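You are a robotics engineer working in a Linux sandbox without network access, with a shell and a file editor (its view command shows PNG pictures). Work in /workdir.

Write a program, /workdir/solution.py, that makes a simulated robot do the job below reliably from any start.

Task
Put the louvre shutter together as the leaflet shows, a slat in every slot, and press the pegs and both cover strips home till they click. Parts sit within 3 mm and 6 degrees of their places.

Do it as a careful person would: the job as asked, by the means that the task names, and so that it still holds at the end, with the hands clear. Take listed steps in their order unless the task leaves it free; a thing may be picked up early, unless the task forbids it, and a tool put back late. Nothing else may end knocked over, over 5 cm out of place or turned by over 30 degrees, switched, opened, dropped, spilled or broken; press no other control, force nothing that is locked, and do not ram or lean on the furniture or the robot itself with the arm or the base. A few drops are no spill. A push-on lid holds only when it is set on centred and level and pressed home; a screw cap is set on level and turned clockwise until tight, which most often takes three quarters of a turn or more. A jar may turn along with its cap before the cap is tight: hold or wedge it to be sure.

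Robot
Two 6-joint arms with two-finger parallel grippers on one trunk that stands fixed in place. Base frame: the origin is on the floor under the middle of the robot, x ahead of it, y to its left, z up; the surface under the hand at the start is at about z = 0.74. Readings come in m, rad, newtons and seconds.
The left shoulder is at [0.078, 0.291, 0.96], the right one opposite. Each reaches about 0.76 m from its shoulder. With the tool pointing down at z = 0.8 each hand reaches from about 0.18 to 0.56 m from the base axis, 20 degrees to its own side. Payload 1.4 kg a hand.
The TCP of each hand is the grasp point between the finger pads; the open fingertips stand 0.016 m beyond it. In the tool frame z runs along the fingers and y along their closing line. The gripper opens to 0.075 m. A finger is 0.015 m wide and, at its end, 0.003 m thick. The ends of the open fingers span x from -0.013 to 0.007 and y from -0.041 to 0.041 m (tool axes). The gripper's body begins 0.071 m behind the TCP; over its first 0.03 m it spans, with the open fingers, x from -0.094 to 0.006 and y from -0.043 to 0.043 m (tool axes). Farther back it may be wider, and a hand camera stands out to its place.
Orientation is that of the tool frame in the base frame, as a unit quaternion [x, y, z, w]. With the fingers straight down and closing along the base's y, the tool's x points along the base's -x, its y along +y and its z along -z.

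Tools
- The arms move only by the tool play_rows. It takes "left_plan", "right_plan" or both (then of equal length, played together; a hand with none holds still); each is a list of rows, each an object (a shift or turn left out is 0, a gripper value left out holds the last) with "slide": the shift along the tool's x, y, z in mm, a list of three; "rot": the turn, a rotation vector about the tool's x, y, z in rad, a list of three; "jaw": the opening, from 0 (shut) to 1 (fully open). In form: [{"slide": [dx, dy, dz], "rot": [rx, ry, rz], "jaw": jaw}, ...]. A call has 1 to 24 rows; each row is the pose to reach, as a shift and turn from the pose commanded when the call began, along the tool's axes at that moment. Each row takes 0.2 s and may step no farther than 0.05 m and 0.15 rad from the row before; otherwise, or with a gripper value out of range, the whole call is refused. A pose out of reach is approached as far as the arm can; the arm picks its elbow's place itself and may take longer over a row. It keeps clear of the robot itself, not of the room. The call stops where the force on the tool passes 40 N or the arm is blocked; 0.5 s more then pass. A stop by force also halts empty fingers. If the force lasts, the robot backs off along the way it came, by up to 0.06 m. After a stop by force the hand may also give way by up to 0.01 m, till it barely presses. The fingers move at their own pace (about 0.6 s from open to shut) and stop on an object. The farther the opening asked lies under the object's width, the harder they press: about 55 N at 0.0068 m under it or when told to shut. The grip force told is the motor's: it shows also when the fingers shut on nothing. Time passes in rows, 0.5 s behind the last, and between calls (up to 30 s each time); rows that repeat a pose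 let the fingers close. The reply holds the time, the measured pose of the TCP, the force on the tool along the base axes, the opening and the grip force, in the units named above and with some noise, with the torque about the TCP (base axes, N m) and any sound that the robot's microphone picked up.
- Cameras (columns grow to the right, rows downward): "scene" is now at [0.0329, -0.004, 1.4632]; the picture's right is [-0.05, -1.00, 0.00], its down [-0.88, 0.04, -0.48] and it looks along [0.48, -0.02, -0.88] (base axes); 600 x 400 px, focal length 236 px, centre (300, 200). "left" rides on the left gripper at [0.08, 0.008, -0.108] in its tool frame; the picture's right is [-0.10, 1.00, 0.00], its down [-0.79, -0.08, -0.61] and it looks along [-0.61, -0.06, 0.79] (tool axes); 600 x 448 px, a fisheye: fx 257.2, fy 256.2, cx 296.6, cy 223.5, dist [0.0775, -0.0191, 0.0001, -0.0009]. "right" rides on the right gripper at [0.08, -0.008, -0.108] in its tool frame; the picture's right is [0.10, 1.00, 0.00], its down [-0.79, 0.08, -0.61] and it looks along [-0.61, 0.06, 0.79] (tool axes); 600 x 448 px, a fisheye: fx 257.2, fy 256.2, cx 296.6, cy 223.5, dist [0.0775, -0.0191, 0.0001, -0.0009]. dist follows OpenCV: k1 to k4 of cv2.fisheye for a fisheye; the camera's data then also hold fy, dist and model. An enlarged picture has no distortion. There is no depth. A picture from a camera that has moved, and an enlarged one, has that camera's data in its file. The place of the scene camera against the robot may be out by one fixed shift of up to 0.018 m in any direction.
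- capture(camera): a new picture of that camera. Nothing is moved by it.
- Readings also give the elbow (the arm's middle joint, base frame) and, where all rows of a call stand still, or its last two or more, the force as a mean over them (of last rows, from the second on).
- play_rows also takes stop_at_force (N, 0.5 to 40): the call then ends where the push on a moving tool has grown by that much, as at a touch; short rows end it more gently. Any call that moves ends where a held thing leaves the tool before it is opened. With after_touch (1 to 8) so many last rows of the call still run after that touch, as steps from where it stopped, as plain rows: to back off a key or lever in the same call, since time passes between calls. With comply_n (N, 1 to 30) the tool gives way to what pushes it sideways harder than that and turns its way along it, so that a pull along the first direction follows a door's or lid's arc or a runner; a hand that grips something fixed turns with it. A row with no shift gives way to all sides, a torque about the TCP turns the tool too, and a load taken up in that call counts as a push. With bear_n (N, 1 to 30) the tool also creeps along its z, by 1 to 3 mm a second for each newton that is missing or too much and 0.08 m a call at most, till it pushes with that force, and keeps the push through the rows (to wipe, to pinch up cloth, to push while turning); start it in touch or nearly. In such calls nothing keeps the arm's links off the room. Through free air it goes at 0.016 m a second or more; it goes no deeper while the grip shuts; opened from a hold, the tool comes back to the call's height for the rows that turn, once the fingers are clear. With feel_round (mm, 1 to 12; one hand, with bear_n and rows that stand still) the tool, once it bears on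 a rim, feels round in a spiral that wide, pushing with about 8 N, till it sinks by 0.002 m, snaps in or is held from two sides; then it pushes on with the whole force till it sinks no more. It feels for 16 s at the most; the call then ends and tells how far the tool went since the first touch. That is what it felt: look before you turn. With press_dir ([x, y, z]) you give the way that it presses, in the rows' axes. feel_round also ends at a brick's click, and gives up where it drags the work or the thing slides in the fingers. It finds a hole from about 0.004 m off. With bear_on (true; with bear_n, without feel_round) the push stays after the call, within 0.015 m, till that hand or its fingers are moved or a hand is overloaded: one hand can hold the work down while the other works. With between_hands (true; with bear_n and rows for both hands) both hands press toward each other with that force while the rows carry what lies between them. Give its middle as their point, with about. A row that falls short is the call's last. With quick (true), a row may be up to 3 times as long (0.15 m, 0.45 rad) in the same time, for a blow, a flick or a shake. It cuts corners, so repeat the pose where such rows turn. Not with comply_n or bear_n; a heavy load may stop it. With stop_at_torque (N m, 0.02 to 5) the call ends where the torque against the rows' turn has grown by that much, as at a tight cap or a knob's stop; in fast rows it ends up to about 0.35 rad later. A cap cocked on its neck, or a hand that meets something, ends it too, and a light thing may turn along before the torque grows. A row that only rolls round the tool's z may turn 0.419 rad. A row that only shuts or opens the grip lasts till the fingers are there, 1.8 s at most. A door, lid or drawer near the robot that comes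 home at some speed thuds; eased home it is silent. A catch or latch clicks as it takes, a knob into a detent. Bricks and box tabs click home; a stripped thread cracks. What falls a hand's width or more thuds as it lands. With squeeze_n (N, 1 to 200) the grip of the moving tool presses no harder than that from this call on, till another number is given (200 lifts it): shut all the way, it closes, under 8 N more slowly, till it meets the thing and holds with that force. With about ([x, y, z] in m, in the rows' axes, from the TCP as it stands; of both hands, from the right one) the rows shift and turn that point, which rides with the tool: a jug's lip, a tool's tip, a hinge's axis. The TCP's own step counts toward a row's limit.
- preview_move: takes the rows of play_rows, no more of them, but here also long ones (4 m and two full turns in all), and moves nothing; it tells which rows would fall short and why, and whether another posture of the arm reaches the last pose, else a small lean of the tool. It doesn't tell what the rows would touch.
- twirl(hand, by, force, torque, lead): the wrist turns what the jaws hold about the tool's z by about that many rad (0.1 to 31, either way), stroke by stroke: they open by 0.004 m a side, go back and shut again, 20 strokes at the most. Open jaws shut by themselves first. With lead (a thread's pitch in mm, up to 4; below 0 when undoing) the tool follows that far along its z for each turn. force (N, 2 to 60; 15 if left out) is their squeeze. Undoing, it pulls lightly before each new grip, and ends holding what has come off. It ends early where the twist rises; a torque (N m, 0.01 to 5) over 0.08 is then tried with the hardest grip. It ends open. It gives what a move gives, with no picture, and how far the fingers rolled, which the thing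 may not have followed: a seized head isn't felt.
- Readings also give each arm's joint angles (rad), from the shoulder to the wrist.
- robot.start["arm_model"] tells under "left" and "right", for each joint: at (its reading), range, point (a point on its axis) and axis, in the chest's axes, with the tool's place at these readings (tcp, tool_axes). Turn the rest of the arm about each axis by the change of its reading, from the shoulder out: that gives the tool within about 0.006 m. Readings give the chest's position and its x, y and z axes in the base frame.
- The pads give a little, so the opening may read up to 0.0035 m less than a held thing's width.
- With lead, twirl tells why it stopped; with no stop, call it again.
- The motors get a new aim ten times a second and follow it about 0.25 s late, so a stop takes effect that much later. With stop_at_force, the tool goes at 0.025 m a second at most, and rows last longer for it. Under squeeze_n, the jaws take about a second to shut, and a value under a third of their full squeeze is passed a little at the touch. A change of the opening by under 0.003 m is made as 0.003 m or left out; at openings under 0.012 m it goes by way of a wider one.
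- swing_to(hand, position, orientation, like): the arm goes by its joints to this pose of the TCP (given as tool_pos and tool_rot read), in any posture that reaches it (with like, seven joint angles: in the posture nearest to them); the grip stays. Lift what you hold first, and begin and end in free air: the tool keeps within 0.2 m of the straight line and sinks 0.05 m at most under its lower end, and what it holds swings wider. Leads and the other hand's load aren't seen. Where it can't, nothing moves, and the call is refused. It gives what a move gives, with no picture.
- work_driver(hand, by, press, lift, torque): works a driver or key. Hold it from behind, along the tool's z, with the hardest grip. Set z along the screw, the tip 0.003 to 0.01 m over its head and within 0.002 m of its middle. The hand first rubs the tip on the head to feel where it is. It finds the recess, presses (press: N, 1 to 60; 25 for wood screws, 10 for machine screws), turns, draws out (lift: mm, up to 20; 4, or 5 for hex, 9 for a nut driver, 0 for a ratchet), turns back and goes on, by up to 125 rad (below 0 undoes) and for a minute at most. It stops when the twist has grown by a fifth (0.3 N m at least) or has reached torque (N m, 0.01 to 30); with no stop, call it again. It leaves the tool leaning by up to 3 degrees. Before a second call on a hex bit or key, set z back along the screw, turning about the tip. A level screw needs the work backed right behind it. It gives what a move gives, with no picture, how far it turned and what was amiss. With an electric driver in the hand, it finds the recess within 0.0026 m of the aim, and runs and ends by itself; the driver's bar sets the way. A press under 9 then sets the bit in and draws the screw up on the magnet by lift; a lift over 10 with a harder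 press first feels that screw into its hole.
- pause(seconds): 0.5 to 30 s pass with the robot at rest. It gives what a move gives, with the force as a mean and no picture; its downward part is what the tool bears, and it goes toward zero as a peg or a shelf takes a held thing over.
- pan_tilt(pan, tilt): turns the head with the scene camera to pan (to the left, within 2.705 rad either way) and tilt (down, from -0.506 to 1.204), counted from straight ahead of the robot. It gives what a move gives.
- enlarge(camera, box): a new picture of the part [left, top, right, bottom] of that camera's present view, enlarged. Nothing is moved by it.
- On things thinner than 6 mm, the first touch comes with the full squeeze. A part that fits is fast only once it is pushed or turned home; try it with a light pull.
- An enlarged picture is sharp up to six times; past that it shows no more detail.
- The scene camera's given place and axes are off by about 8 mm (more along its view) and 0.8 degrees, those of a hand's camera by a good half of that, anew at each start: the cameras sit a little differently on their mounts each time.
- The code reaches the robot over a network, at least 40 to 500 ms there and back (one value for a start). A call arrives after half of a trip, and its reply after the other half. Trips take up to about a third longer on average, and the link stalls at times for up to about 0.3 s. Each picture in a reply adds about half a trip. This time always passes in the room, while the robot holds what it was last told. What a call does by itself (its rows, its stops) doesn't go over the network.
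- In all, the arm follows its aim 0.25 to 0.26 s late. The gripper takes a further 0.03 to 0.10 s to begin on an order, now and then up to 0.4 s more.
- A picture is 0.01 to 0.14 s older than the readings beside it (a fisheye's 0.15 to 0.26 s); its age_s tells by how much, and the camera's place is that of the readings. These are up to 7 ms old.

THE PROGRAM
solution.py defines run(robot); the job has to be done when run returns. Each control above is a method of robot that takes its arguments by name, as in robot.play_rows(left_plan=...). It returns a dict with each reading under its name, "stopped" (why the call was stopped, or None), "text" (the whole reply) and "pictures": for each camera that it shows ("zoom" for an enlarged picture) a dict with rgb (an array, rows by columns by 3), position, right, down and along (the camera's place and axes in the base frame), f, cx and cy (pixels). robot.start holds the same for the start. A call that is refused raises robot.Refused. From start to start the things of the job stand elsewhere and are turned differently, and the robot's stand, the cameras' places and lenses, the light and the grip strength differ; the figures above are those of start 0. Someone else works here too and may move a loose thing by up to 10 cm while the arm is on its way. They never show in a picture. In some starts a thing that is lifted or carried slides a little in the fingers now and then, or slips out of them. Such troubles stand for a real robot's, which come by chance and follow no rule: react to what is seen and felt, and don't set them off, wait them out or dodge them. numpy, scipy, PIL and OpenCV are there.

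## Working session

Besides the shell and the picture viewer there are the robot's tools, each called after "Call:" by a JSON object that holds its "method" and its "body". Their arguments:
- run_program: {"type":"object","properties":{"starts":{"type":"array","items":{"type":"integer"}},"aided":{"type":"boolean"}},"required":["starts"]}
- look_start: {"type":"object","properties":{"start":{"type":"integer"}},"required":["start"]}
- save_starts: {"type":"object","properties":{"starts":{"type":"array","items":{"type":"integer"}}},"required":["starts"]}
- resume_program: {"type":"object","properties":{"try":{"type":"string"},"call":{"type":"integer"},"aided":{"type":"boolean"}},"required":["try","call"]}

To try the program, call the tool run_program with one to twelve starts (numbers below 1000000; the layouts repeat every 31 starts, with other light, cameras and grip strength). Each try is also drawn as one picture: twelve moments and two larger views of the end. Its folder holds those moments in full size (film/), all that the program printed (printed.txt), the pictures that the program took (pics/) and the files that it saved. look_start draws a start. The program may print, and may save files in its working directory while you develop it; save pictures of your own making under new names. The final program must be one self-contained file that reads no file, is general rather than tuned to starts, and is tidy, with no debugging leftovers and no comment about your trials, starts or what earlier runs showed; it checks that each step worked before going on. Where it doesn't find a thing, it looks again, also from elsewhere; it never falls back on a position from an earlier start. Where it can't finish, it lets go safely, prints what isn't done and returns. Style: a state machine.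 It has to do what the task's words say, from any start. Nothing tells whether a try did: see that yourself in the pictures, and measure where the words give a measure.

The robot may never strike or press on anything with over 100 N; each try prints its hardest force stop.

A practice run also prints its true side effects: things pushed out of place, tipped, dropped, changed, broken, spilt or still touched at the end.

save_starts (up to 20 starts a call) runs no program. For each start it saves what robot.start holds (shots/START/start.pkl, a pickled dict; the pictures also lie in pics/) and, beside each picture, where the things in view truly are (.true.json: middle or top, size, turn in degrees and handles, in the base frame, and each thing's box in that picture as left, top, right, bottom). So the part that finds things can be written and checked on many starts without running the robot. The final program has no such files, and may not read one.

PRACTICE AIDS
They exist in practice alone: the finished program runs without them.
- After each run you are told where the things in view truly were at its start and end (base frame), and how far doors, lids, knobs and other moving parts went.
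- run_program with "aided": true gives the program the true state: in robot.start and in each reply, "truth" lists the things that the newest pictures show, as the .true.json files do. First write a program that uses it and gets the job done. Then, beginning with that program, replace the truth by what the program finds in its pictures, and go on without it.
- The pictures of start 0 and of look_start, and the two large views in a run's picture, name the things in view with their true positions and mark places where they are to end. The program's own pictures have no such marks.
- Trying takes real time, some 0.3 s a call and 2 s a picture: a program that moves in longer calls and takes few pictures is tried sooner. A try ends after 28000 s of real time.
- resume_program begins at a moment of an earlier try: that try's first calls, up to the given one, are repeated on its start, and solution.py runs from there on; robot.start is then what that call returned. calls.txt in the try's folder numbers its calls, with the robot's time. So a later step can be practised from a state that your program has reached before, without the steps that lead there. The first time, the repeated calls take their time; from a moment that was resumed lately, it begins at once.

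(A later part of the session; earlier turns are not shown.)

View /tmp/a.png

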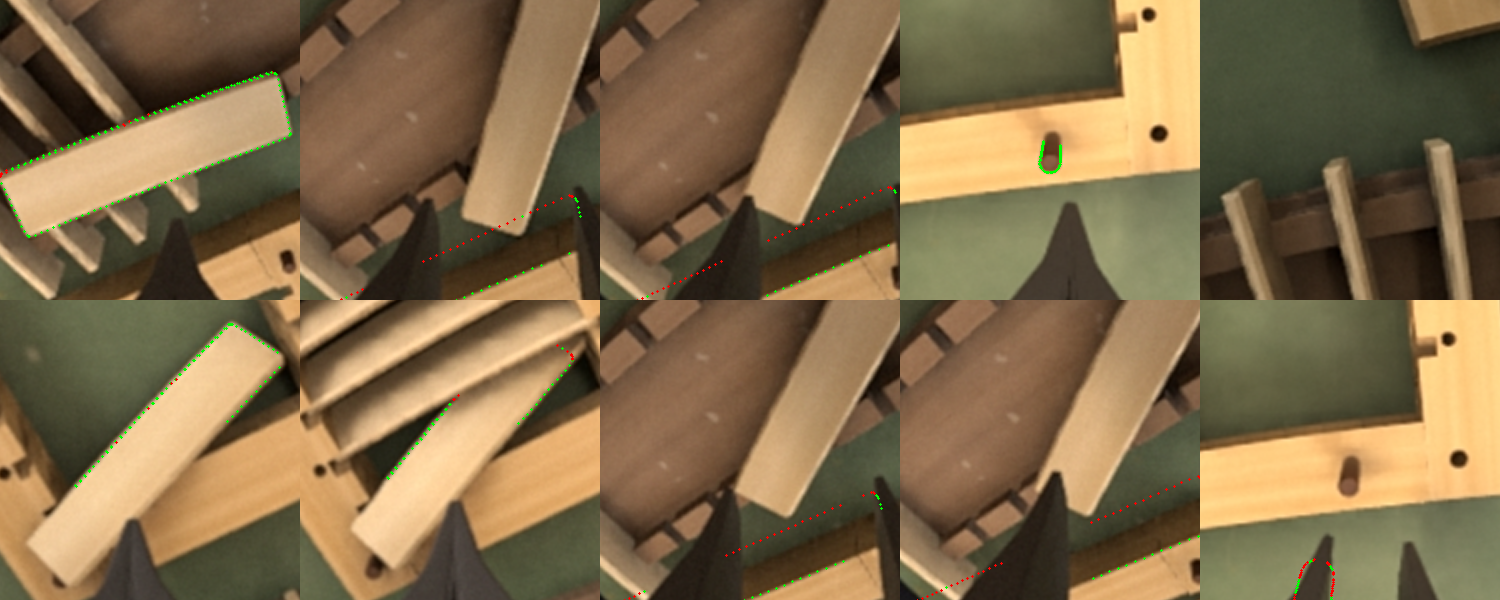

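```bash
cd /workdir && ls && wc -l src/*.py && cat mk.sh && cat src/g_survey.py
```

```text
__pycache__
dev
lay.py
mk.sh
mont.py
pics
runs
shots
solution.py
src
src_033
src_034
src_035
src_036
src_ctx8
start0
   186 src/a_geom.py
   263 src/b_parts.py
   312 src/c_vision.py
   103 src/d_search.py
   182 src/e_hand.py
   332 src/f_cell.py
   277 src/g_survey.py
   467 src/h_plan.py
   525 src/i_work.py
   268 src/j_job.py
  2915 total
#!/bin/bash
# ./mk.sh            -> final;  ./mk.sh 'CFG' [scripts] -> dev
cd /workdir
if [ -z "$1" ]; then cat src/*.py | grep -v '#dbg$' > solution.py
else echo "RESUME=None; UNTIL=99; SKIP=2; BUDGET=9999; DROPS=[]; $1" > /tmp/cfg.py; shift; cat src/*.py /tmp/cfg.py dev/hooks.py "$@" > solution.py; fi
python3 -m py_compile solution.py && python3 -m pyflakes solution.py 2>/dev/null | head


# ---------------------------------------------------------------- the survey

BAR_Z = TABLE + 16 * MM
ROUGH = on_plane(4 * MM, 0.03)
FLAT = on_plane(3 * MM, 0.08)
LIES = {'slat': [turn(x=roll) for roll in (np.pi / 2, 0.9, -0.9, 0)],
        'strip': [turn(x=roll) for roll in (0, 0.65, -0.65)],
        'peg': [turn(y=pitch * np.pi / 2) for pitch in (1, -1, 0.7, -0.7, 0)]}
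# A part's colour against that of the bench: the least and the most green, and the least red for that green.
SHADES = {'slat': (1.3, 3.0, 1.0), 'strip': (0.9, 1.7, 1.25), 'peg': (0.2, 0.9, 1.25)}


class Survey:
    """Confirms the parts that are known and searches for the others, with the scene camera or with a hand's.

    What a hand's camera finds lying about, the pictures of a survey with the scene camera have to witness.
    """

    def __init__(self, cell, hand=None, witness=None):
        self.cell, self.kit, self.hand = cell, cell.kit, hand
        if hand:
            self.views = self.tiles = [cell.hand_view(hand)]
            cell.see_all(self.views[0], [part for part in self.kit.layout() if part.shape.pieces])
        else:
            overview = cell.scene_view()
            self.tiles = [cell.scene_view([(x, y, BAR_Z) for x in (0.2, 0.86) for y in span])
                          for span in ((-0.1, 0.52), (-0.64, -0.02))]
            self.views = self.tiles + [overview]
            self.confirm()
            self.find_stiles()
            self.confirm_joints()
        self.green = bench_colour(self.views)
        self.find_stiles()
        self.find_rails()
        self.find_holder()
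        self.find_row(self.kit.rack, (0, 1, 0))
        self.find_row(self.kit.trestle, LIGHT_ON_DARK)
        for part in self.kit.missing():
            if not part.bulky and not part.found:
                self.find_fallen(part, witness)
        for view in self.views:
            view.past = True

    def bench(self):
        return Bench(self.views, [apply(T, block(part.shape.half)) for part, T in self.kit.layout().items()])

    def view_of(self, T):
        """The picture that has a pose farthest from its rim."""
        return min(self.tiles, key=lambda view: np.abs(view.project(T[:3, 3]) / view.size - 0.5).max())

    def close_view(self, part):
        points = apply(part.world(), block(part.shape.half + 15 * MM))
        return self.views[0] if self.hand else self.cell.scene_view(points)

    def see(self, part, least=0.5):
        """Looks for a part, or for a stand by the parts in it."""
        if part.shape.pieces:
            return self.cell.see(self.view_of(part.world()), part, least)
        parts = self.kit.carried_by(part)
        if parts and np.mean([self.cell.fit(self.view_of(p.world()), p).score for p in parts[::3] + parts[-1:]]) < least - 0.05:
            return False
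        for p in parts:
            self.cell.see(self.view_of(p.world()), p, least - 0.1)
        return True

    def confirm(self):
        """What has gone astray is searched for afresh; the frame counts as seen if most of its bars are."""
        for part in self.kit.carried_by(None):
            if part.found and part.seat:
                view = self.cell.frame_view()
                self.kit.shove()
                self.cell.find_frame(view)
                seen = [self.cell.see(view, bar, widely=bar is part) for bar in self.kit.bars if bar.bearer() is part]
                part.found = seen[0] or seen.count(True) > seen.count(False)
            elif part.found:
                part.shoved(on_plane(2 * MM, 0.01))
                part.found = not part.astray and self.see(part)

    def confirm_joints(self):
        """Till the pegs are in, a bar that is not where it was put may have slipped in its joint or out of it."""
        kit, first = self.kit, self.kit.stiles[0]
        joints = [seat for seat in reversed(kit.frame_seats[1:]) if seat.part and seat.part.parent is first]
        if not joints or not first.found or any(seat.part for seat in kit.peg_seats):
            return
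        view, free = self.cell.frame_view(), not any(hand.held for hand in self.cell.hands)
        for seat in joints:
            bar, believed = seat.part, Guess(first, seat.part.world(), SHOVED)
            if not self.cell.see(view, bar, widely=False):
                bar.found = False
                merit, guess = max(((self.merit(bar, guess, view), guess) for guess in self.in_seat(seat)),
                                   key=lambda pair: pair[0])
                bar.found = True
                bar.suppose(guess if merit > 0.55 else believed)
                self.cell.see(view, bar, widely=False)
                if free:
                    seat.done, seat.mends = False, 0
                if free and merit <= 0.55 and (bar in kit.stiles or not kit.frame_seats[-1].part):
                    seat.vacate()
                    kit.lose(bar)

    def rectangles(self, z, colour, half, count, **more):
        """Poses of likely tops of things at height z that are not part of a bar that is known."""
        known = [(T, part.shape.half) for part, T in self.kit.layout().items() if part in self.kit.bars]
        found = find_bars(top_view(self.views, z), colour, 2 * half[0], 2 * half[1], count, **more)
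        return [flat(x, y, z, yaw) for _, x, y, yaw in found
                if all(box_distance(np.array([x, y, BAR_Z]), *box) > 0 for box in known)]

    def best_of(self, part, poses, least):
        """Puts a part at the pose that fits the picture best."""
        fits = []
        for T in poses:
            part.place(None, T, ROUGH)
            fits.append((self.cell.fit(self.view_of(part.world()), part).score, T))
            if fits[-1][0] > 0.85:
                break
        score, T = max(fits, key=lambda fit: fit[0], default=(0, part.world()))
        part.place(None, T, ROUGH)
        part.found = score > least and self.see(part, least)
        return part.found

    def end_notch(self, view, T, side):
        """How much more the top is marked at the last slot's notch than at the other end."""
        patch = np.array([(x, -side * y, 16) for x in np.linspace(-3, 3, 5) for y in (12, 14, 16)]) * MM
        marks = []
        for x in (SLOT_X[-1], -SLOT_X[-1]):
            notch, face = (sample(view.rgb[..., 1], view.project(apply(T, patch + (x, side * y, 0)))[None])
                           for y in (0, 20 * MM))
            marks.append(np.abs(notch / np.median(face) - 1).mean())
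        return marks[0] - marks[1]

    def find_stiles(self):
        """The two stiles are mirror images; they differ in the end at which the last slot comes out."""
        missing = [stile for stile in self.kit.stiles if not stile.found]
        for T in self.rectangles(BAR_Z + 16 * MM, LIGHT_ON_DARK, missing[0].shape.half, 5) if missing else ():
            probe, side = missing[0], 1 if missing[0] is self.kit.stiles[0] else -1
            fits = []
            for flip in (np.eye(4), HALF_TURN):
                probe.place(None, T @ shift(z=-16 * MM) @ flip, ROUGH)
                fits.append((self.cell.fit(self.view_of(probe.world()), probe).score, probe.world()))
            if self.best_of(probe, [max(fits, key=lambda fit: fit[0])[1]], 0.55):
                view = self.close_view(probe)
                self.cell.see(view, probe)
                if self.end_notch(view, probe.world(), side) < 0:
                    probe.found = False
                    if len(missing) == 1 or not self.best_of(missing[1], [probe.world() @ HALF_TURN], 0.55):
                        continue
                missing = [stile for stile in missing if not stile.found]
            if not missing:
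                break

    def find_rails(self):
        missing = [rail for rail in self.kit.rails if not rail.found]
        poses = self.rectangles(BAR_Z + 16 * MM, LIGHT_ON_DARK, (0.06, 0.018), 14) if missing else []
        for rail in missing:
            if self.best_of(rail, [T @ shift(z=-16 * MM) for T in poses], 0.6):
                poses = [T for T in poses if norm((T - rail.world())[:2, 3]) > 30 * MM]

    def find_holder(self):
        """The holder is told from other blocks by the pegs that stand in it."""
        holder, pegs = self.kit.holder, self.kit.carried_by(self.kit.holder)
        if holder.found:
            return
        poses = self.rectangles(TABLE + 22 * MM, holder.shape.colour, holder.shape.half, 12)
        for T, flip in itertools.product(poses, (np.eye(4), HALF_TURN)[:1 + (0 < len(pegs) < 4)]):
            holder.place(None, T @ shift(z=-11 * MM) @ flip, ROUGH)
            holder.found = True
            if self.cell.fit(self.view_of(holder.world()), holder).score > 0.45:
                view = self.close_view(holder)
                if self.cell.see(view, holder) and self.standing(view, pegs):
                    return
            holder.found = False

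    def standing(self, view, pegs):
        return not pegs or np.mean([self.cell.fit(view, peg).score for peg in pegs]) > 0.4

    def find_row(self, stand, colour):
        """Finds a rack by the parts that lie side by side in it."""
        parts = self.kit.carried_by(stand)
        if stand.found or not parts:
            return
        offsets, half = np.array([part.T[1, 3] for part in parts]), parts[0].shape.half
        top = parts[0].T[2, 3] + half[2]
        for side in (1, -1):
            for T in self.rectangles(TABLE + stand.shape.half[2] + top, colour, half, 3, row=side * offsets):
                stand.place(None, T @ shift(z=-top) @ turn(z=np.pi * (side < 0)), on_plane(2.5 * MM, 0.015))
                stand.found = True
                stand.found = self.see(stand)
                if stand.found:
                    return

    def in_seat(self, seat):
        """Guesses at a part that is some way into a seat."""
        sigma = on_plane(4 * MM, 0.04) if seat in self.kit.frame_seats else np.array([2.5, 2.5, 3.5, 20, 20, 20]) * MM
        return [Guess(seat.host, self.kit.seat_pose(seat) @ seat.outside(out) @ seat.turn, sigma)
                for out in np.arange(0, seat.depth - 5 * MM, 8 * MM)]

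    def on_stand(self, part):
        """Guesses at a part that stands at a free place of its stand."""
        stand, places = self.kit.stocks[part.name]
        return [Guess(stand, stand.world() @ T, np.array([2, 2, 2, 30, 30, 30]) * MM) for T in places
                if all(norm((T - other.T)[:3, 3]) > 14 * MM for other in self.kit.carried_by(stand) if other.found)]

    def lying(self, part):
        """Guesses at a part wherever the picture shows its like: flat on the bench, or anyhow on other things."""
        long, wide, thin = np.sort(part.shape.half)[::-1]
        guesses = []
        for height in np.array([0, 22, 44]) * MM:
            found = find_bars(top_view(self.views, TABLE + 2 * thin + height), part.shape.colour, 2 * long, 2 * wide,
                              6, least=0.1, within=(self.hand.tool()[:2, 3], 0.2))
            for (_, x, y, yaw), lie in itertools.product(found, LIES[part.name]):
                level = not height and part.name != 'strip' and np.abs(lie[2, :2]).max() > 0.999
                guesses.append(Guess(None, flat(x, y, TABLE + thin + height, yaw) @ lie, FLAT if level else ANYHOW))
        return guesses

    def refined(self, part, guess):
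        """A guess that has been let drift, above all along the line of sight, to where it fits best."""
        view = self.views[0]
        for _ in range(1 + 2 * (guess.sigma is ANYHOW)):
            part.suppose(guess)
            sight = unit(guess.T[:3, 3] - view.camera.world()[:3, 3]) * (guess.sigma is ANYHOW)
            self.cell.belief.loosen({part: np.r_[12 * MM * sight, 0, 0, 0]})
            guess = guess._replace(T=guess.T @ from_twist(self.cell.fit(view, part).offset))
        return guess

    def likelihood(self, fit):
        """How likely a part lies loose where it was fitted: by its colour, its room and where it was last."""
        part, T = fit.body, fit.view.camera.world() @ fit.start @ from_twist(fit.offset)
        half, (darkest, lightest, red) = part.shape.half, SHADES[part.name]
        inside = apply(T, fit.edges[:, 0] * np.where(half < half.max(), 0.45, 0.9))
        r, g, _ = (sample(fit.view.rgb, fit.view.project(inside)[None])[0] / self.green).T
        coloured = np.mean((darkest < g) & (g < lightest) & (r > red * g))
        points = apply(T, part.shape.hull())
        room = min(points[:, 2].min() - TABLE, *(box_distance(points, U, other.shape.half).min()
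                                                 for other, U in self.kit.layout().items() if other.shape.pieces))
        near = np.exp(-(norm((T[:3, 3] - part.last)[:2]) / 0.15) ** 2)
        return min(0.2 + coloured, 1) * np.interp(room, (-10 * MM, -3 * MM), (0.5, 1)) * (0.75 + 0.25 * near)

    def explained(self, fit):
        """How many edge points a fit explains that no known part does."""
        view = fit.view
        if view.known is None:
            known = [self.cell.outline(view, p).project(np.zeros(6))[:2] for p in self.kit.layout() if p.shape.pieces]
            view.known = [np.vstack(both) for both in zip(np.zeros((2, 0, 2)), *known)]
        pixels, normals, _ = fit.project(fit.offset)
        near = norm(pixels[:, None] - view.known[0]) < 2.2 * MM * view.focal[0] / norm(fit.start[:3, 3])
        return fit.score * min(1.3 * (~(near & (normals @ view.known[1].T > 0.9)).any(1)).sum(), fit.count)

    def merit(self, part, guess, *views):
        """How well a guess suits some pictures, from 0 to 1; with a second one, it has to suit both as it is."""
        part.suppose(guess._replace(sigma=guess.sigma / len(views) ** 2))
        fits = [self.cell.fit(view, part) for view in views]
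        merit = sum(map(self.explained, fits)) / (sum(fit.count for fit in fits) + 8)
        if guess.parent is None and fits[0].count:
            merit *= self.likelihood(fits[0]) - 0.05 * (guess.sigma is ANYHOW)
        return merit

    def find_fallen(self, part, witness):
        """Searches for a small part on its stand and in the next seat, and from close by also where it may lie."""
        seat = next(seat for seat in self.kit.seats if seat.name == part.name and not seat.part)
        guesses = self.on_stand(part) + self.in_seat(seat) * bool(seat.host.seat)
        guesses += self.lying(part) if self.hand else []
        guesses.sort(key=lambda guess: -self.merit(part, guess, self.view_of(guess.T)))
        rated = []
        for guess in guesses[:12 if self.hand else 3]:
            guess = guess if guess.parent else self.refined(part, guess)
            part.suppose(guess)
            views = [self.views[0], witness.view_of(guess.T)] if self.hand else [self.close_view(part)]
            rated.append((self.merit(part, guess, *views), guess, views))
        print('FALLEN', part.name, bool(self.hand), [(round(float(m), 2), getattr(g.parent, 'name', 0), mm(g.T[:3, 3]).round().tolist(), g.T[2, :3].round(1).tolist()) for m, g, _ in sorted(rated, key=lambda e: -e[0])[:6]])  #dbg
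        merit, guess, views = max(rated, key=lambda entry: entry[0], default=(0, None, []))
        if merit > 0.6:
            part.suppose(guess)
            if [self.cell.see(view, part, widely=False) for view in views][0]:
                return self.kit.recover(part, seat)
        part.place(None, shift(*part.last), ROUGH)
```

```bash
cd /workdir && cat src/a_geom.py src/b_parts.py; cat dev/ff.py; cat dev/hooks.py
```

```text
"""Puts the louvre shutter together: frame, pegs, slats and cover strips.

One Gaussian belief holds the errors of both arms and all cameras and the poses of all parts.
Edge fits of the parts' models to pictures keep it up to date, and a state machine (Job) works
through the leaflet's steps, looking before and after each of them.
"""
import collections
import itertools
import re

import cv2
import numpy as np
from scipy.spatial import ConvexHull
from scipy.spatial.transform import Rotation

MM = 0.001
TABLE = 0.74
EX, EY, EZ = np.eye(3)


class Setback(Exception):
    """A step did not go as planned; the state machine looks again and starts it anew."""


# ---------------------------------------------------------------- poses

def rot(vector):
    return cv2.Rodrigues(np.asarray(vector, float))[0]


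def rotvec(T):
    return cv2.Rodrigues(np.ascontiguousarray(T[:3, :3]))[0].ravel()


def pose(R, p=(0, 0, 0)):
    T = np.eye(4)
    T[:3, :3], T[:3, 3] = R, p
    return T


def shift(x=0.0, y=0.0, z=0.0):
    return pose(np.eye(3), (x, y, z))


def turn(x=0.0, y=0.0, z=0.0):
    return pose(rot((x, y, z)))


def flat(x, y, z, yaw):
    return pose(rot((0, 0, yaw)), (x, y, z))


def yaw_of(T):
    return np.arctan2(T[1, 0] - T[0, 1], T[0, 0] + T[1, 1])


QUARTER_TURNS = np.array([pose(R.round()) for R in Rotation.create_group('O').as_matrix()])


def squared(T):
    """The pose at T's place whose axes lie along those of the parent, as near to T's own as may be."""
    return shift(*T[:3, 3]) @ QUARTER_TURNS[(QUARTER_TURNS * T).sum((1, 2)).argmax()]


def inv(T):
    return pose(T[:3, :3].T, -T[:3, :3].T @ T[:3, 3])


def apply(T, points):
    return np.asarray(points, float) @ T[:3, :3].T + T[:3, 3]


def from_twist(d):
    return pose(rot(d[3:]), d[:3])


def twist(A, B):
    """The shift and turn from pose A to pose B, in A's axes."""
    D = inv(A) @ B
    return np.r_[D[:3, 3], rotvec(D)]


def apart(poses, T):
    """How far some poses are from another one; a radian counts as 0.14 m."""
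    return norm(((poses - T) * (0.1, 0.1, 0.1, 1)).reshape(-1, 16))


def between(A, B, share):
    return A @ from_twist(share * twist(A, B))


def adjoint(T):
    R, p = T[:3, :3], T[:3, 3]
    A = np.zeros((6, 6))
    A[:3, :3] = A[3:, 3:] = R
    A[:3, 3:] = np.array([[0, -p[2], p[1]], [p[2], 0, -p[0]], [-p[1], p[0], 0]]) @ R
    return A


def norm(v):
    return np.linalg.norm(v, axis=-1)


def unit(v):
    return v / (norm(v)[..., None] + 1e-12)


def wrap(angle):
    return (angle + np.pi) % (2 * np.pi) - np.pi


# ---------------------------------------------------------------- arm kinematics

SIDE = {'left': 1, 'right': -1}
DOWN = pose(np.diag([-1.0, 1.0, -1.0]))
JOINT_MIN = np.array([-2.583, -1.536, 0.035, -1.536, 0.035, -2.059])
JOINT_MAX = np.array([3.019, 2.059, 3.054, 1.536, 3.107, 2.059])
STIFFNESS = np.array([80.0, 80.0, 80.0, 10.0, 10.0, 10.0])
UPPER_ARM, FOREARM, FOREARM_BEND = 0.264, np.hypot(0.245, 0.06), np.arctan2(0.06, 0.245)
WRIST, TOOL_LENGTH, TOOL_OFFSET = 0.074, 0.1663, 0.044
LINK_MASSES = ((1, 1.4, (0, 0, 0.13)), (2, 1.0, (0.12, 0, 0.05)), (3, 0.45, (0, 0, -0.04)),
               (4, 0.4, (0, 0, -0.01)), (6, 0.7, (-0.04, 0, -0.1)))


def arm_base(side):
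    return np.array([0.06, 0.3 * side, 0.96])


def chain(side, q):
    """The poses of the six links and of the tool."""
    steps = (pose(rot((0, 0, -side * q[0])), arm_base(side)),
             pose(rot((0, q[1], 0)), (0.02, 0, 0)),
             pose(rot((0, q[2] - np.pi / 2, 0)), (0, 0, UPPER_ARM)),
             pose(rot((0, q[3] - np.pi / 2, 0)), (0.245, 0, 0.06)),
             pose(rot((side * (q[4] - np.pi / 2), 0, 0)), (0, 0, -WRIST)),
             turn(z=side * q[5]),
             shift(-TOOL_OFFSET, 0, -TOOL_LENGTH) @ DOWN)
    return list(itertools.accumulate(steps, np.matmul))


def forward(side, q):
    return chain(side, q)[-1]


def joint_twists(side, links, point=(0, 0, 0)):
    """6 x 6: the speed of `point` and the turn of the tool for each joint."""
    local = (-side * EZ, EY, EY, EY, side * EX, side * EZ)
    axes = np.array([T[:3, :3] @ a for T, a in zip(links, local)])
    arms = np.asarray(point) - np.array([T[:3, 3] for T in links[:6]])
    return np.c_[np.cross(axes, arms), axes].T


def gravity_torques(side, links):
    torques = np.zeros(6)
    for link, mass, centre in LINK_MASSES:
        lift = joint_twists(side, links, apply(links[link], centre))[2]
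        torques[:link + 1] -= 9.81 * mass * lift[:link + 1]
    return torques


def inverse(side, T):
    """Joint angles for tool poses (..., 4, 4); NaN where the arm is too short."""
    x, z = T[..., :3, 0], T[..., :3, 2]
    w = T[..., :3, 3] - TOOL_OFFSET * x - TOOL_LENGTH * z - arm_base(side)
    azimuth = np.arctan2(w[..., 1], w[..., 0])
    c, s = np.cos(azimuth), np.sin(azimuth)
    roll = np.arcsin(np.clip(c * z[..., 1] - s * z[..., 0], -1, 1))
    pitch = np.arctan2(-(c * z[..., 0] + s * z[..., 1]), -z[..., 2])
    r = np.hypot(w[..., 0], w[..., 1]) - 0.02 + WRIST * np.sin(pitch)
    h = w[..., 2] + WRIST * np.cos(pitch)
    cosine = (r * r + h * h - UPPER_ARM ** 2 - FOREARM ** 2) / (2 * UPPER_ARM * FOREARM)
    bend = np.arccos(np.where(np.abs(cosine) <= 1, cosine, np.nan))
    q1 = np.arctan2(r, h) - np.arctan2(FOREARM * np.sin(bend), UPPER_ARM + FOREARM * np.cos(bend))
    q2 = bend + FOREARM_BEND
    out, across = -(c * x[..., 0] + s * x[..., 1]), s * x[..., 0] - c * x[..., 1]
    ahead = np.cos(pitch) * out + np.sin(pitch) * x[..., 2]
    up = np.sin(pitch) * out - np.cos(pitch) * x[..., 2]
    spin = np.arctan2(np.cos(roll) * across + np.sin(roll) * up, ahead)
    return np.stack([-side * azimuth, q1, q2, pitch + np.pi - q1 - q2,
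                     np.pi / 2 + side * roll, side * spin], -1)


def leeway(q):
    """How far joint angles are from their limits and from a stretched elbow; below 0 if out of reach."""
    room = np.minimum(q - JOINT_MIN, JOINT_MAX - q).min(-1)
    return np.nan_to_num(np.minimum(room, (q[..., 2] - FOREARM_BEND) / 3), nan=-1.0)


# ---------------------------------------------------------------- models of the parts

SLOT_X = -87.57 * MM + 25 * MM * np.arange(9)
SLOT_SLANT = np.radians(40)
RAIL_X, STILE_Y, PEG_Y, PIN_X, PIN_Y = 137 * MM, 78 * MM, 74 * MM, 85 * MM, 73 * MM
OPENING, FINGERTIP = 75 * MM, 16 * MM
LIGHT_ON_DARK, PALE_ON_DARK, DARK_ON_LIGHT = (1.0, -0.5, 0.0), (0.6, 0.1, 0.0), (0.0, -1.0, 0.0)


def corners(low, high):
    return np.array(list(itertools.product(*zip(low, high))), float)


def block(half, chamfer=0.0, centre=(0, 0, 0)):
    """The corners of a box, with all its edges chamfered."""
    half = np.asarray(half, float)
    sizes = [half - chamfer * (1 - axis) for axis in np.eye(3)] if chamfer else [half]
    return np.vstack([corners(-size, size) for size in sizes]) + centre


def rod(rings, centre=(0, 0, 0), sides=16):
    """The corners of an upright round rod, from (radius, height) pairs."""
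    angles = np.arange(sides) * 2 * np.pi / sides
    return np.array([(r * np.cos(a), r * np.sin(a), z) for r, z in rings for a in angles]) + centre


class Shape:
    """Convex pieces that hide things, and points on the edges that a camera sees.

    An edge point has a place, a tangent, a direction into its face, that face's normal and the
    normal of the face beyond the edge.
    """

    def __init__(self, half, colour=LIGHT_ON_DARK, step=3 * MM):
        self.half, self.colour, self.step = np.asarray(half, float), np.float32(colour), step
        self.pieces, self.vertices, self.edges = [], np.zeros((0, 3)), np.zeros((0, 5, 3))

    def rim(self):
        """Points round the middle of the shape's box."""
        along = np.linspace(-self.half[0], self.half[0], 2 + int(self.half[0] / (14 * MM)))
        return np.array([(x, y, 0) for x in along for y in (-self.half[1], self.half[1])])

    def hull(self):
        """Points along the long edges of the shape's box."""
        return np.vstack([self.rim() + side * self.half[2] * EZ for side in (-1, 1)])

    def add_edge(self, a, b, face, beyond):
        a, b = np.asarray(a, float), np.asarray(b, float)
        length, tangent = norm(b - a), unit(b - a)
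        inward = np.cross(face, tangent)
        inward *= -np.sign(inward @ beyond)
        count, margin = max(3, round(length / self.step)), min(MM, length / 8)
        places = margin + (np.arange(count) + 0.5) / count * (length - 2 * margin)
        rows = [(a + s * tangent, tangent, inward, face, beyond) for s in places]
        self.edges = np.concatenate([self.edges, rows])

    def add_piece(self, points, edges=True, shortest=2.5 * MM):
        hull = ConvexHull(points)
        self.pieces.append(np.unique(hull.equations.round(7) + 0.0, axis=0))
        self.vertices = np.vstack([self.vertices, points[hull.vertices]])
        for i, neighbours in enumerate(hull.neighbors if edges else ()):
            for k, j in enumerate(neighbours):
                a, b = points[np.delete(hull.simplices[i], k)]
                face, beyond = hull.equations[i, :3], hull.equations[j, :3]
                if face @ beyond < 0.999 and norm(b - a) > shortest:
                    self.add_edge(a, b, face, beyond)
        return self

    def add_hole(self, centre, radius):
        out = rod([(1, 0)], sides=12)
        rows = [(centre + radius * u, np.cross(EZ, u), u, EZ, -u) for u in out]
        self.edges = np.concatenate([self.edges, rows])

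    def drop_edges(self, unwanted):
        self.edges = self.edges[~unwanted(*(self.edges[:, 0].T / MM))]


def moved_edges(T, edges):
    return edges @ T[:3, :3].T + np.outer((1, 0, 0, 0, 0), T[:3, 3])


def stile_shape(side):
    """The slots face -side along y and run down toward -x."""
    shape = Shape(np.array([155, 18, 16]) * MM)
    shape.add_piece(block(shape.half))
    shape.drop_edges(lambda x, y, z: (z > 15.9) & (y * side < -17.9)
                     & (np.abs(x[:, None] - SLOT_X / MM).min(1) < 5.4))
    top, mouth, back, width = 16 * MM, -18 * MM * side, -10 * MM * side, 4.4 * MM
    for x in SLOT_X:
        shape.add_edge((x - width, back, top), (x + width, back, top), EZ, -side * EY)
        for s in (-1, 1):
            shape.add_edge((x + s * width, mouth, top), (x + s * width, back, top), EZ, -s * EX)
    for s in (-1, 1):
        shape.add_hole((s * RAIL_X, (PEG_Y - STILE_Y) * side, top), 4.2 * MM)
        shape.add_hole((s * PIN_X, (PIN_Y - STILE_Y) * side, top), 3.25 * MM)
    return shape


def rail_shape():
    """Its length lies along x."""
    shape = Shape(np.array([86, 18, 16]) * MM)
    shape.add_piece(block(np.array([60, 18, 16]) * MM))
    for s in (-1, 1):
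        tenon = np.vstack([block(np.array([12, 12, 5]) * MM, centre=(s * 72 * MM, 0, 0)),
                           block(np.array([13, 10, 3]) * MM, centre=(s * 73 * MM, 0, 0))])
        shape.add_piece(tenon, shortest=4 * MM)
        shape.add_hole((s * PEG_Y, 0, 5 * MM), 4.3 * MM)
    shape.drop_edges(lambda x, y, z: (np.abs(np.abs(x) - 60) < 0.1) & (np.abs(y) < 12.1) & (np.abs(z) < 5.1))
    return shape


def slat_shape():
    """Its length lies along x and its thickness along y."""
    shape = Shape(np.array([67, 3, 16]) * MM, PALE_ON_DARK)
    return shape.add_piece(block(shape.half, 1.5 * MM), shortest=1.5 * MM)


def peg_shape():
    shape = Shape(np.array([4, 4, 20.5]) * MM, DARK_ON_LIGHT, MM)
    rings = np.array([(2.5, -20.5), (4, -16.5), (4, 20.5)]) * MM
    return shape.add_piece(rod(rings), shortest=MM)


def strip_shape():
    shape = Shape(np.array([117, 13, 5]) * MM, (1.0, -0.7, 0.0))
    return shape.add_piece(block(shape.half, 0.9 * MM))


def stand_shape(half, solid=False):
    shape = Shape(np.array(half) * MM, (1.0, -1.0, 0.0))
    return shape.add_piece(block(shape.half)) if solid else shape


FINGER_FRONT = 6 * MM
FINGER_LEVELS = np.array([(16, -4.9, 1.7), (12, -9.2, 2.4), (0, -19.4, 4.5), (-11.5, -26.4, 6.6),
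                          (-20, -32, 9.9), (-40, -44, 18.5), (-66, -58, 24)]) * MM  # z, rear x, thickness


def finger_shape(side):
    """Its pad lies in the plane y = 0 and faces -side; the other axes are the tool's."""
    shape = Shape(np.zeros(3))
    for levels in (FINGER_LEVELS[:4], FINGER_LEVELS[3:]):
        shape.add_piece(np.array([(x, side * y, z) for z, rear, thick in levels
                                  for x in (FINGER_FRONT, rear) for y in (0, thick)]), edges=False)
    return shape


def open_jaws_shape():
    """The outline of the fully open fingers, as their own camera sees it."""
    shape = Shape(np.zeros(3), DARK_ON_LIGHT, 0.7 * MM)
    for s in (-1, 1):
        pad = s * OPENING / 2
        outer = [(FINGER_FRONT, pad + s * thick, z) for z, _, thick in FINGER_LEVELS[:6]]
        rear = [(x, pad, z) for z, x, _ in FINGER_LEVELS[:5]]
        shape.add_edge((FINGER_FRONT, pad, FINGERTIP), rear[0], -s * EY, EZ)
        for line, face, beyond in ((outer, EX, s * EY), (rear, -s * EY, -EX)):
            for a, b in zip(line, line[1:]):
                shape.add_edge(a, b, face, beyond)
    return shape


def palm_shape():
    shape = Shape(np.zeros(3))
    shape.add_piece(corners((-0.094, -0.05, -0.11), (0.01, 0.05, -0.064)), edges=False)
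    shape.add_piece(corners((0.0, -0.022, -0.14), (0.11, 0.022, -0.1)), edges=False)
    return shape.add_piece(corners((-0.085, -0.04, -0.2), (0.0, 0.04, -0.11)), edges=False)


def link_shapes():
    """Rough boxes round the upper arm, the forearm and the wrist, by the number of their link."""
    boxes = {1: ((-0.04, -0.05, -0.04), (0.04, 0.05, 0.3)), 2: ((-0.04, -0.05, -0.04), (0.28, 0.05, 0.1)),
             3: ((-0.04, -0.05, -0.11), (0.08, 0.05, 0.04))}
    return {link: Shape(np.zeros(3)).add_piece(corners(*box), edges=False) for link, box in boxes.items()}


def hand_spheres():
    """Spheres round a hand, with a margin: centre, radius, and the side of the finger that carries it."""
    fingers = [(x, s * thick, z, 1.5 * MM, s) for z, rear, thick in FINGER_LEVELS[[0, 2, 4, 5]]
               for x in np.linspace(rear, FINGER_FRONT, 3) for s in (-1, 1)]
    palm = [(x, y, -0.088, 0.027, 0) for x in (-0.077, -0.011) for y in (-0.028, 0.028)]
    rest = [(0.085, 0, -0.118, 0.028, 0), (0.04, 0, -0.125, 0.02, 0),
            (-0.044, 0, -0.115, 0.05, 0), (-0.044, 0, -0.175, 0.055, 0)]
    return np.array(fingers + palm + rest)


def box_distance(points, T, half):
    d = np.abs((points - T[:3, 3]) @ T[:3, :3]) - half
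    return norm(np.maximum(d, 0)) + np.minimum(d.max(-1), 0)


# ---------------------------------------------------------------- ways to hold the parts

HALF_TURN = turn(z=np.pi)
SPHERES = hand_spheres()
Grasp = collections.namedtuple('Grasp', 'turn taken held opening roll')


class Grasps:
    """Tool poses on a part: as the fingers close (`taken`) and once the pads have squared it up (`held`).

    `turns` are the part's symmetries. The fingers can follow it into its seat up to `short` from home.
    """

    def __init__(self, shape, rows, turns, short=0.0):
        body = SPHERES[SPHERES[:, 4] == 0]
        rows = [row for row in rows
                if (box_distance(apply(row[0], body[:, :3]), np.eye(4), shape.half) > body[:, 3]).all()]
        self.taken, self.held, self.opening, self.roll, self.cost = map(np.array, zip(*rows))
        self.turns, self.short = np.array(turns), short

    def pick(self, costs):
        """The cheapest grasp by costs (turns, grasps)."""
        t, k = np.unravel_index(costs.argmin(), costs.shape)
        return Grasp(self.turns[t], self.turns[t] @ self.taken[k], self.held[k], self.opening[k], self.roll[k])


def tip_grasp(x, z, pitch, roll=0.0):
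    """The tool pose whose lowest fingertip corner lies at (x, z) on a part."""
    corner = 0.5 * MM + 3 * MM * np.clip(-2 * pitch, -1, 1)
    return (shift(x, 0, z + 4 * MM * abs(np.sin(pitch))) @ turn(x=roll) @ DOWN @ turn(y=pitch)
            @ shift(-corner, 0, -FINGERTIP))


def bar_grasps(shape, places, symmetric):
    rows = []
    for x, pitch, roll, flip in itertools.product(np.array(places) * MM, (0, -0.25, 0.25, -0.5, -0.7),
                                                  (0, -0.2, 0.2, -0.38, 0.38), (0,) if symmetric else (0, np.pi)):
        lean = turn(z=flip) @ shift(z=(8 + 19 * abs(roll)) * MM) @ DOWN @ turn(y=pitch)
        rows.append((shift(x) @ turn(x=roll) @ lean, shift(x) @ lean, (48 + 20 * abs(roll)) * MM, roll,
                     70 * x * x + 1.5 * pitch * pitch + 4 * abs(roll)))
    return Grasps(shape, rows, [np.eye(4), HALF_TURN][:1 + symmetric])


def slat_grasps(shape, astray=False):
    """A slat is held by its faces; one that has fallen flat has to be taken by its edges."""
    rows = [(tip_grasp(0, 5 * MM, pitch, roll), tip_grasp(0, 5 * MM, pitch), 20 * MM, roll,
             2 * abs(pitch) + 3 * abs(roll)) for pitch in (0, -0.2, 0.2, -0.4) for roll in (0, -0.1, 0.1)]
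    if not astray:
        return Grasps(shape, rows, [np.eye(4), HALF_TURN])
    rows += [(turn(x=np.pi / 2) @ tip_grasp(x * MM, -1.2 * MM, pitch),) * 2
             + (42 * MM, 0, 1 + abs(pitch) + abs(x) / 50) for x in (0, -25, 25) for pitch in (0, -0.25, 0.25, -0.5)]
    return Grasps(shape, rows, [np.eye(4), HALF_TURN, turn(x=np.pi), turn(y=np.pi)], 25 * MM)


def peg_grasps(shape, astray=False):
    """A peg is held by its head; on one that has fallen over, the fingers lean toward its tip unless it is only moved."""
    tools = {pitch: tip_grasp(0, 12.5 * MM, pitch) for pitch in (0, -0.2, -0.35, -0.5, -0.62)}
    rows = [(T, T, 20 * MM, 0, 3 * pitch * pitch) for pitch, T in tools.items()]
    for pitch in (-0.95, -0.85, -0.72, -0.6, 0.5, 0.6, -0.25, 0.25, -0.01, 0.01) if astray else ():
        T = turn(y=-np.sign(pitch) * np.pi / 2) @ tip_grasp(np.clip(24 * pitch, -12, 12) * MM, -3.2 * MM, pitch)
        rows.append((T, T, 20 * MM, 0, 1))
    return Grasps(shape, rows, [turn(z=yaw) for yaw in np.arange(18) * np.pi / 9], 8 * MM * astray)


def strip_grasps(shape, astray=False):
    """A strip is best held where one of its ends lies just below the camera; a fallen one leaves less room."""
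    costs = {-60: 0, -45: 0.1, -80: 0.5, -30: 0.6, 0: 2.5, 30: 3, 60: 3.5}
    rows = [(tip_grasp(x * MM, z * MM, pitch),) * 2 + (opening * MM, 0, cost + 2 * pitch * pitch + (z > 0))
            for z, opening in ((-2.5, 38), (0.5, 32))[:1 + astray]
            for x, cost in costs.items() for pitch in (0, -0.2, 0.2, -0.35, -0.5, -0.62)]
    return Grasps(shape, rows, [np.eye(4), HALF_TURN])
exec(open('/workdir/dev/lib.py').read())
def mm(v): return np.round(np.asarray(v)*1e3,1)
LAST={'036_start5':(.465,.214,.85),'036_start1':(.429,.032,.86),'036_start11':(.479,-.201,.9)}
ims=[]
for name in sys.argv[2:]:
    S,part,tiles=load_state(f'/tmp/ff/{name}_hand.pkl'); c=S.cell; t=time.time(); part.last=np.array(LAST[name.rsplit('_',1)[0]])
    for v in S.views: v.past=False; v.known=None
    for v in tiles: v.past=True; v.known=None
    for p in c.kit.parts: p.failures=[]
    W=Survey.__new__(Survey); W.tiles=tiles; print(name,end=' '); S.find_fallen(part,W); print('   ->',part.found,mm(part.world()[:3,3]),part.world()[2,:3].round(2),round(time.time()-t),'s')
    view=S.views[0]; f=c.fit(view,part); im=cv2.resize(np.uint8(view.rgb),None,fx=2,fy=2,interpolation=cv2.INTER_CUBIC); draw_fit(im,f,2); u=(view.project(part.world()[:3,3]*(1,1,part.found)+(0,0,.76*(not part.found)))*2).astype(int); u=np.clip(u,150,[1050,746]); ims.append(im[u[1]-150:u[1]+150,u[0]-150:u[0]+150])
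    if part.found:
        P=Planner(c,Bench(tiles,[apply(T, block(p.shape.half)) for p, T in c.kit.layout().items()])); seat=next(s for s in c.kit.seats if s.name==part.name and not s.part)
        m=P.leniently(P.stray_move,part,c.kit.layout(),c.kit.stiles[0].world(),seat); print('   move',m and (m.skill,m.hand.name,round(m.cost,1),mm(m.grasp.taken[:3,3])))
save(ims,6,sys.argv[1])


# ======== dev hooks
import pickle, time
np.set_printoptions(precision=4, suppress=True, linewidth=170)
WALL=[0,0]; SEEN=[]; LOG=[]; CALLS=[]; NCALL=[0]
def _clean(r): return {k:v for k,v in r.items() if k not in('pictures','arm_model')}
_call=Cell.call
def call(self,control,**a):
    t0=time.time(); r=_call(self,control,**a); NCALL[0]+=1; WALL[0]+=time.time()-t0
    CALLS.append(dict(n=NCALL[0],wall=time.time()-t0,control=control,a=a,r=_clean(r),q={H.name:H.arm.q.copy() for H in self.hands}))
    if r.get('heard'): print(f"[{NCALL[0]}] SOUND",r.get('heard'))
    if r['stopped']: print(f"[{NCALL[0]}] STOP {r['stopped'][:150]}")
    if 'out of reach' in r['text']: print(f"[{NCALL[0]}] SHORT",[l[50:] for l in r['text'].splitlines() if 'out of reach' in l])
    return r
Cell.call=call
_picture=Cell.picture
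def picture(self,camera,box=None):
    t0=time.time(); p=_picture(self,camera,box); NCALL[0]+=1; WALL[1]+=time.time()-t0
    pickle.dump(dict(n=NCALL[0],tag=str(NCALL[0]),cam=camera,box=box,pic=p,r=CALLS[-1]['r'] if CALLS else None),_LOG); _LOG.flush(); return p
Cell.picture=picture
def dump():
    print('wall calls/pics',np.round(WALL),'cpu',round(time.process_time()))
    pickle.dump(CALLS,open('calls.pkl','wb'))
import sys,types,builtins,traceback
_OUT=open('out.txt','w',buffering=1); _LOG=open('logs.pkl','wb')
def print(*a,**k): builtins.print(*a,**k,file=_OUT)
def _alias():
    m=types.ModuleType('<run_path>'); m.__dict__.update(globals()); sys.modules['<run_path>']=m
def say(h,*tag):
    print(NCALL[0],h.name[0],*tag,'F',np.round(h.force,1),'w',round(h.width*1e3,1))
def mm(v): return np.round(np.asarray(v)*1e3,1)
def save_state(j):
    _alias(); c=j.cell; r=c.robot; c.robot=None; o,sc=c.overview,j.scene; c.overview=j.scene=None
    pickle.dump((j,NCALL[0]),open(f'state_{NCALL[0]}.pkl','wb')); c.robot=r; c.overview=o; j.scene=sc
_choose=Job.choose
def choose(self):
    n=sum(s.done for s in self.kit.seats)
    if n>=UNTIL or time.time()-T0>BUDGET: return None
    seat=next((s for s in self.kit.seats if not s.done),None)
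    if seat and not seat.part: save_state(self)
    return _choose(self)
Job.choose=choose
_begin=Job.begin
def begin(self):
    m=self.move
    if m:
        g=m.grasp; extra=('roll',g.roll,'taken',mm(g.taken[:3,3]),'lean',np.round(g.taken[:2,2],2)) if g else ('held',)
        what='mend' if m.part.seat and m.skill=='insert' else m.skill+'!'*(m.skill=='lay' and not m.seat)
        print(f'=== {NCALL[0]} t={CALLS[-1]["r"]["time"] if CALLS else 0} wall={time.time()-T0:.0f} seat',self.kit.seats.index(self.seat or self.kit.seats[0]),m.hand.name,m.part.name,what,round(m.cost,1),*extra)
    return _begin(self)
Job.begin=begin
T0=time.time()
def run(robot):
    try:
        if RESUME:
            _alias(); j,NCALL[0]=pickle.load(open(RESUME,'rb')); j.cell.robot=robot; j.cell.scene_view(); j.run(j.choose)
        else:
            j=Job(robot); j.run(j.clear_view)
        print('END',[int(s.done) for s in j.kit.seats])
    except Exception: print(traceback.format_exc())
    dump()

def on_drop(j,hand,part):
    print('DROP',part.name,mm(part.world()[:3,3]))
_survey=Job.survey
def survey(j):
    if j.worker:
        _alias(); c=j.cell; r=c.robot; c.robot=None; o,sc=c.overview,j.scene; c.overview=j.scene=None
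        pickle.dump((j,NCALL[0]),open(f'survey_{NCALL[0]}.pkl','wb')); c.robot=r; c.overview=o; j.scene=sc
    t0=time.time(); n=NCALL[0]; SEEN.clear(); s=_survey(j); print(n,'SURVEY',round(time.time()-t0),'s; missing',[p.name for p in j.kit.missing()],*SEEN[:30]); return s
Job.survey=survey
_search=Job.search
def search(j):
    print(NCALL[0],'SEARCH',mm(j.lookouts[-1])); s=_search(j); print('   missing',[p.name for p in j.kit.missing()],'astray',[(p.name,mm(p.world()[:3,3]),p.world()[2,:3].round(2)) for p in j.kit.pieces if p.astray]); return s
Job.search=search
_travel=Worker.travel
def travel(w,hand,goal,jaw=None):
    seat=next((s for s in w.kit.seats if not s.done),None); n=w.kit.seats.index(seat) if seat else -1
    if hand.held and n in PLAN and hand.held.name==seat.name and not hand.held.seat:
        u=PLAN.pop(n); stops=w.planner.route(hand,goal); q=np.vstack([np.linspace(a,b,12) for a,b in zip([hand.arm.q]+stops,stops)])
        P=np.array([hand.arm.pose_at(a)[:2,3] for a in q]); d=np.r_[0,np.cumsum(norm(np.diff(P,axis=0)))]; k=min(int(np.searchsorted(d,u*d[-1])),len(q)-1)
        hand.go(stops[:k//12]+[q[k]]); print(NCALL[0],'FORCED DROP',hand.held.name,mm(hand.held.world()[:3,3]))
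        hand.grip(hand.span()+12*MM); hand.grip(SHUT); raise Setback('forced drop')
    return _travel(w,hand,goal,jaw)
Worker.travel=travel
PLAN={}
_init=Job.__init__
def init(j,robot):
    _init(j,robot); sig=np.r_[robot.start['left_tool_pos'],robot.start['right_tool_pos']]
    for s,plan in DROPS:
        if norm(sig-s)<4*MM: PLAN.update(plan); print('PLAN',plan)
Job.__init__=init
```

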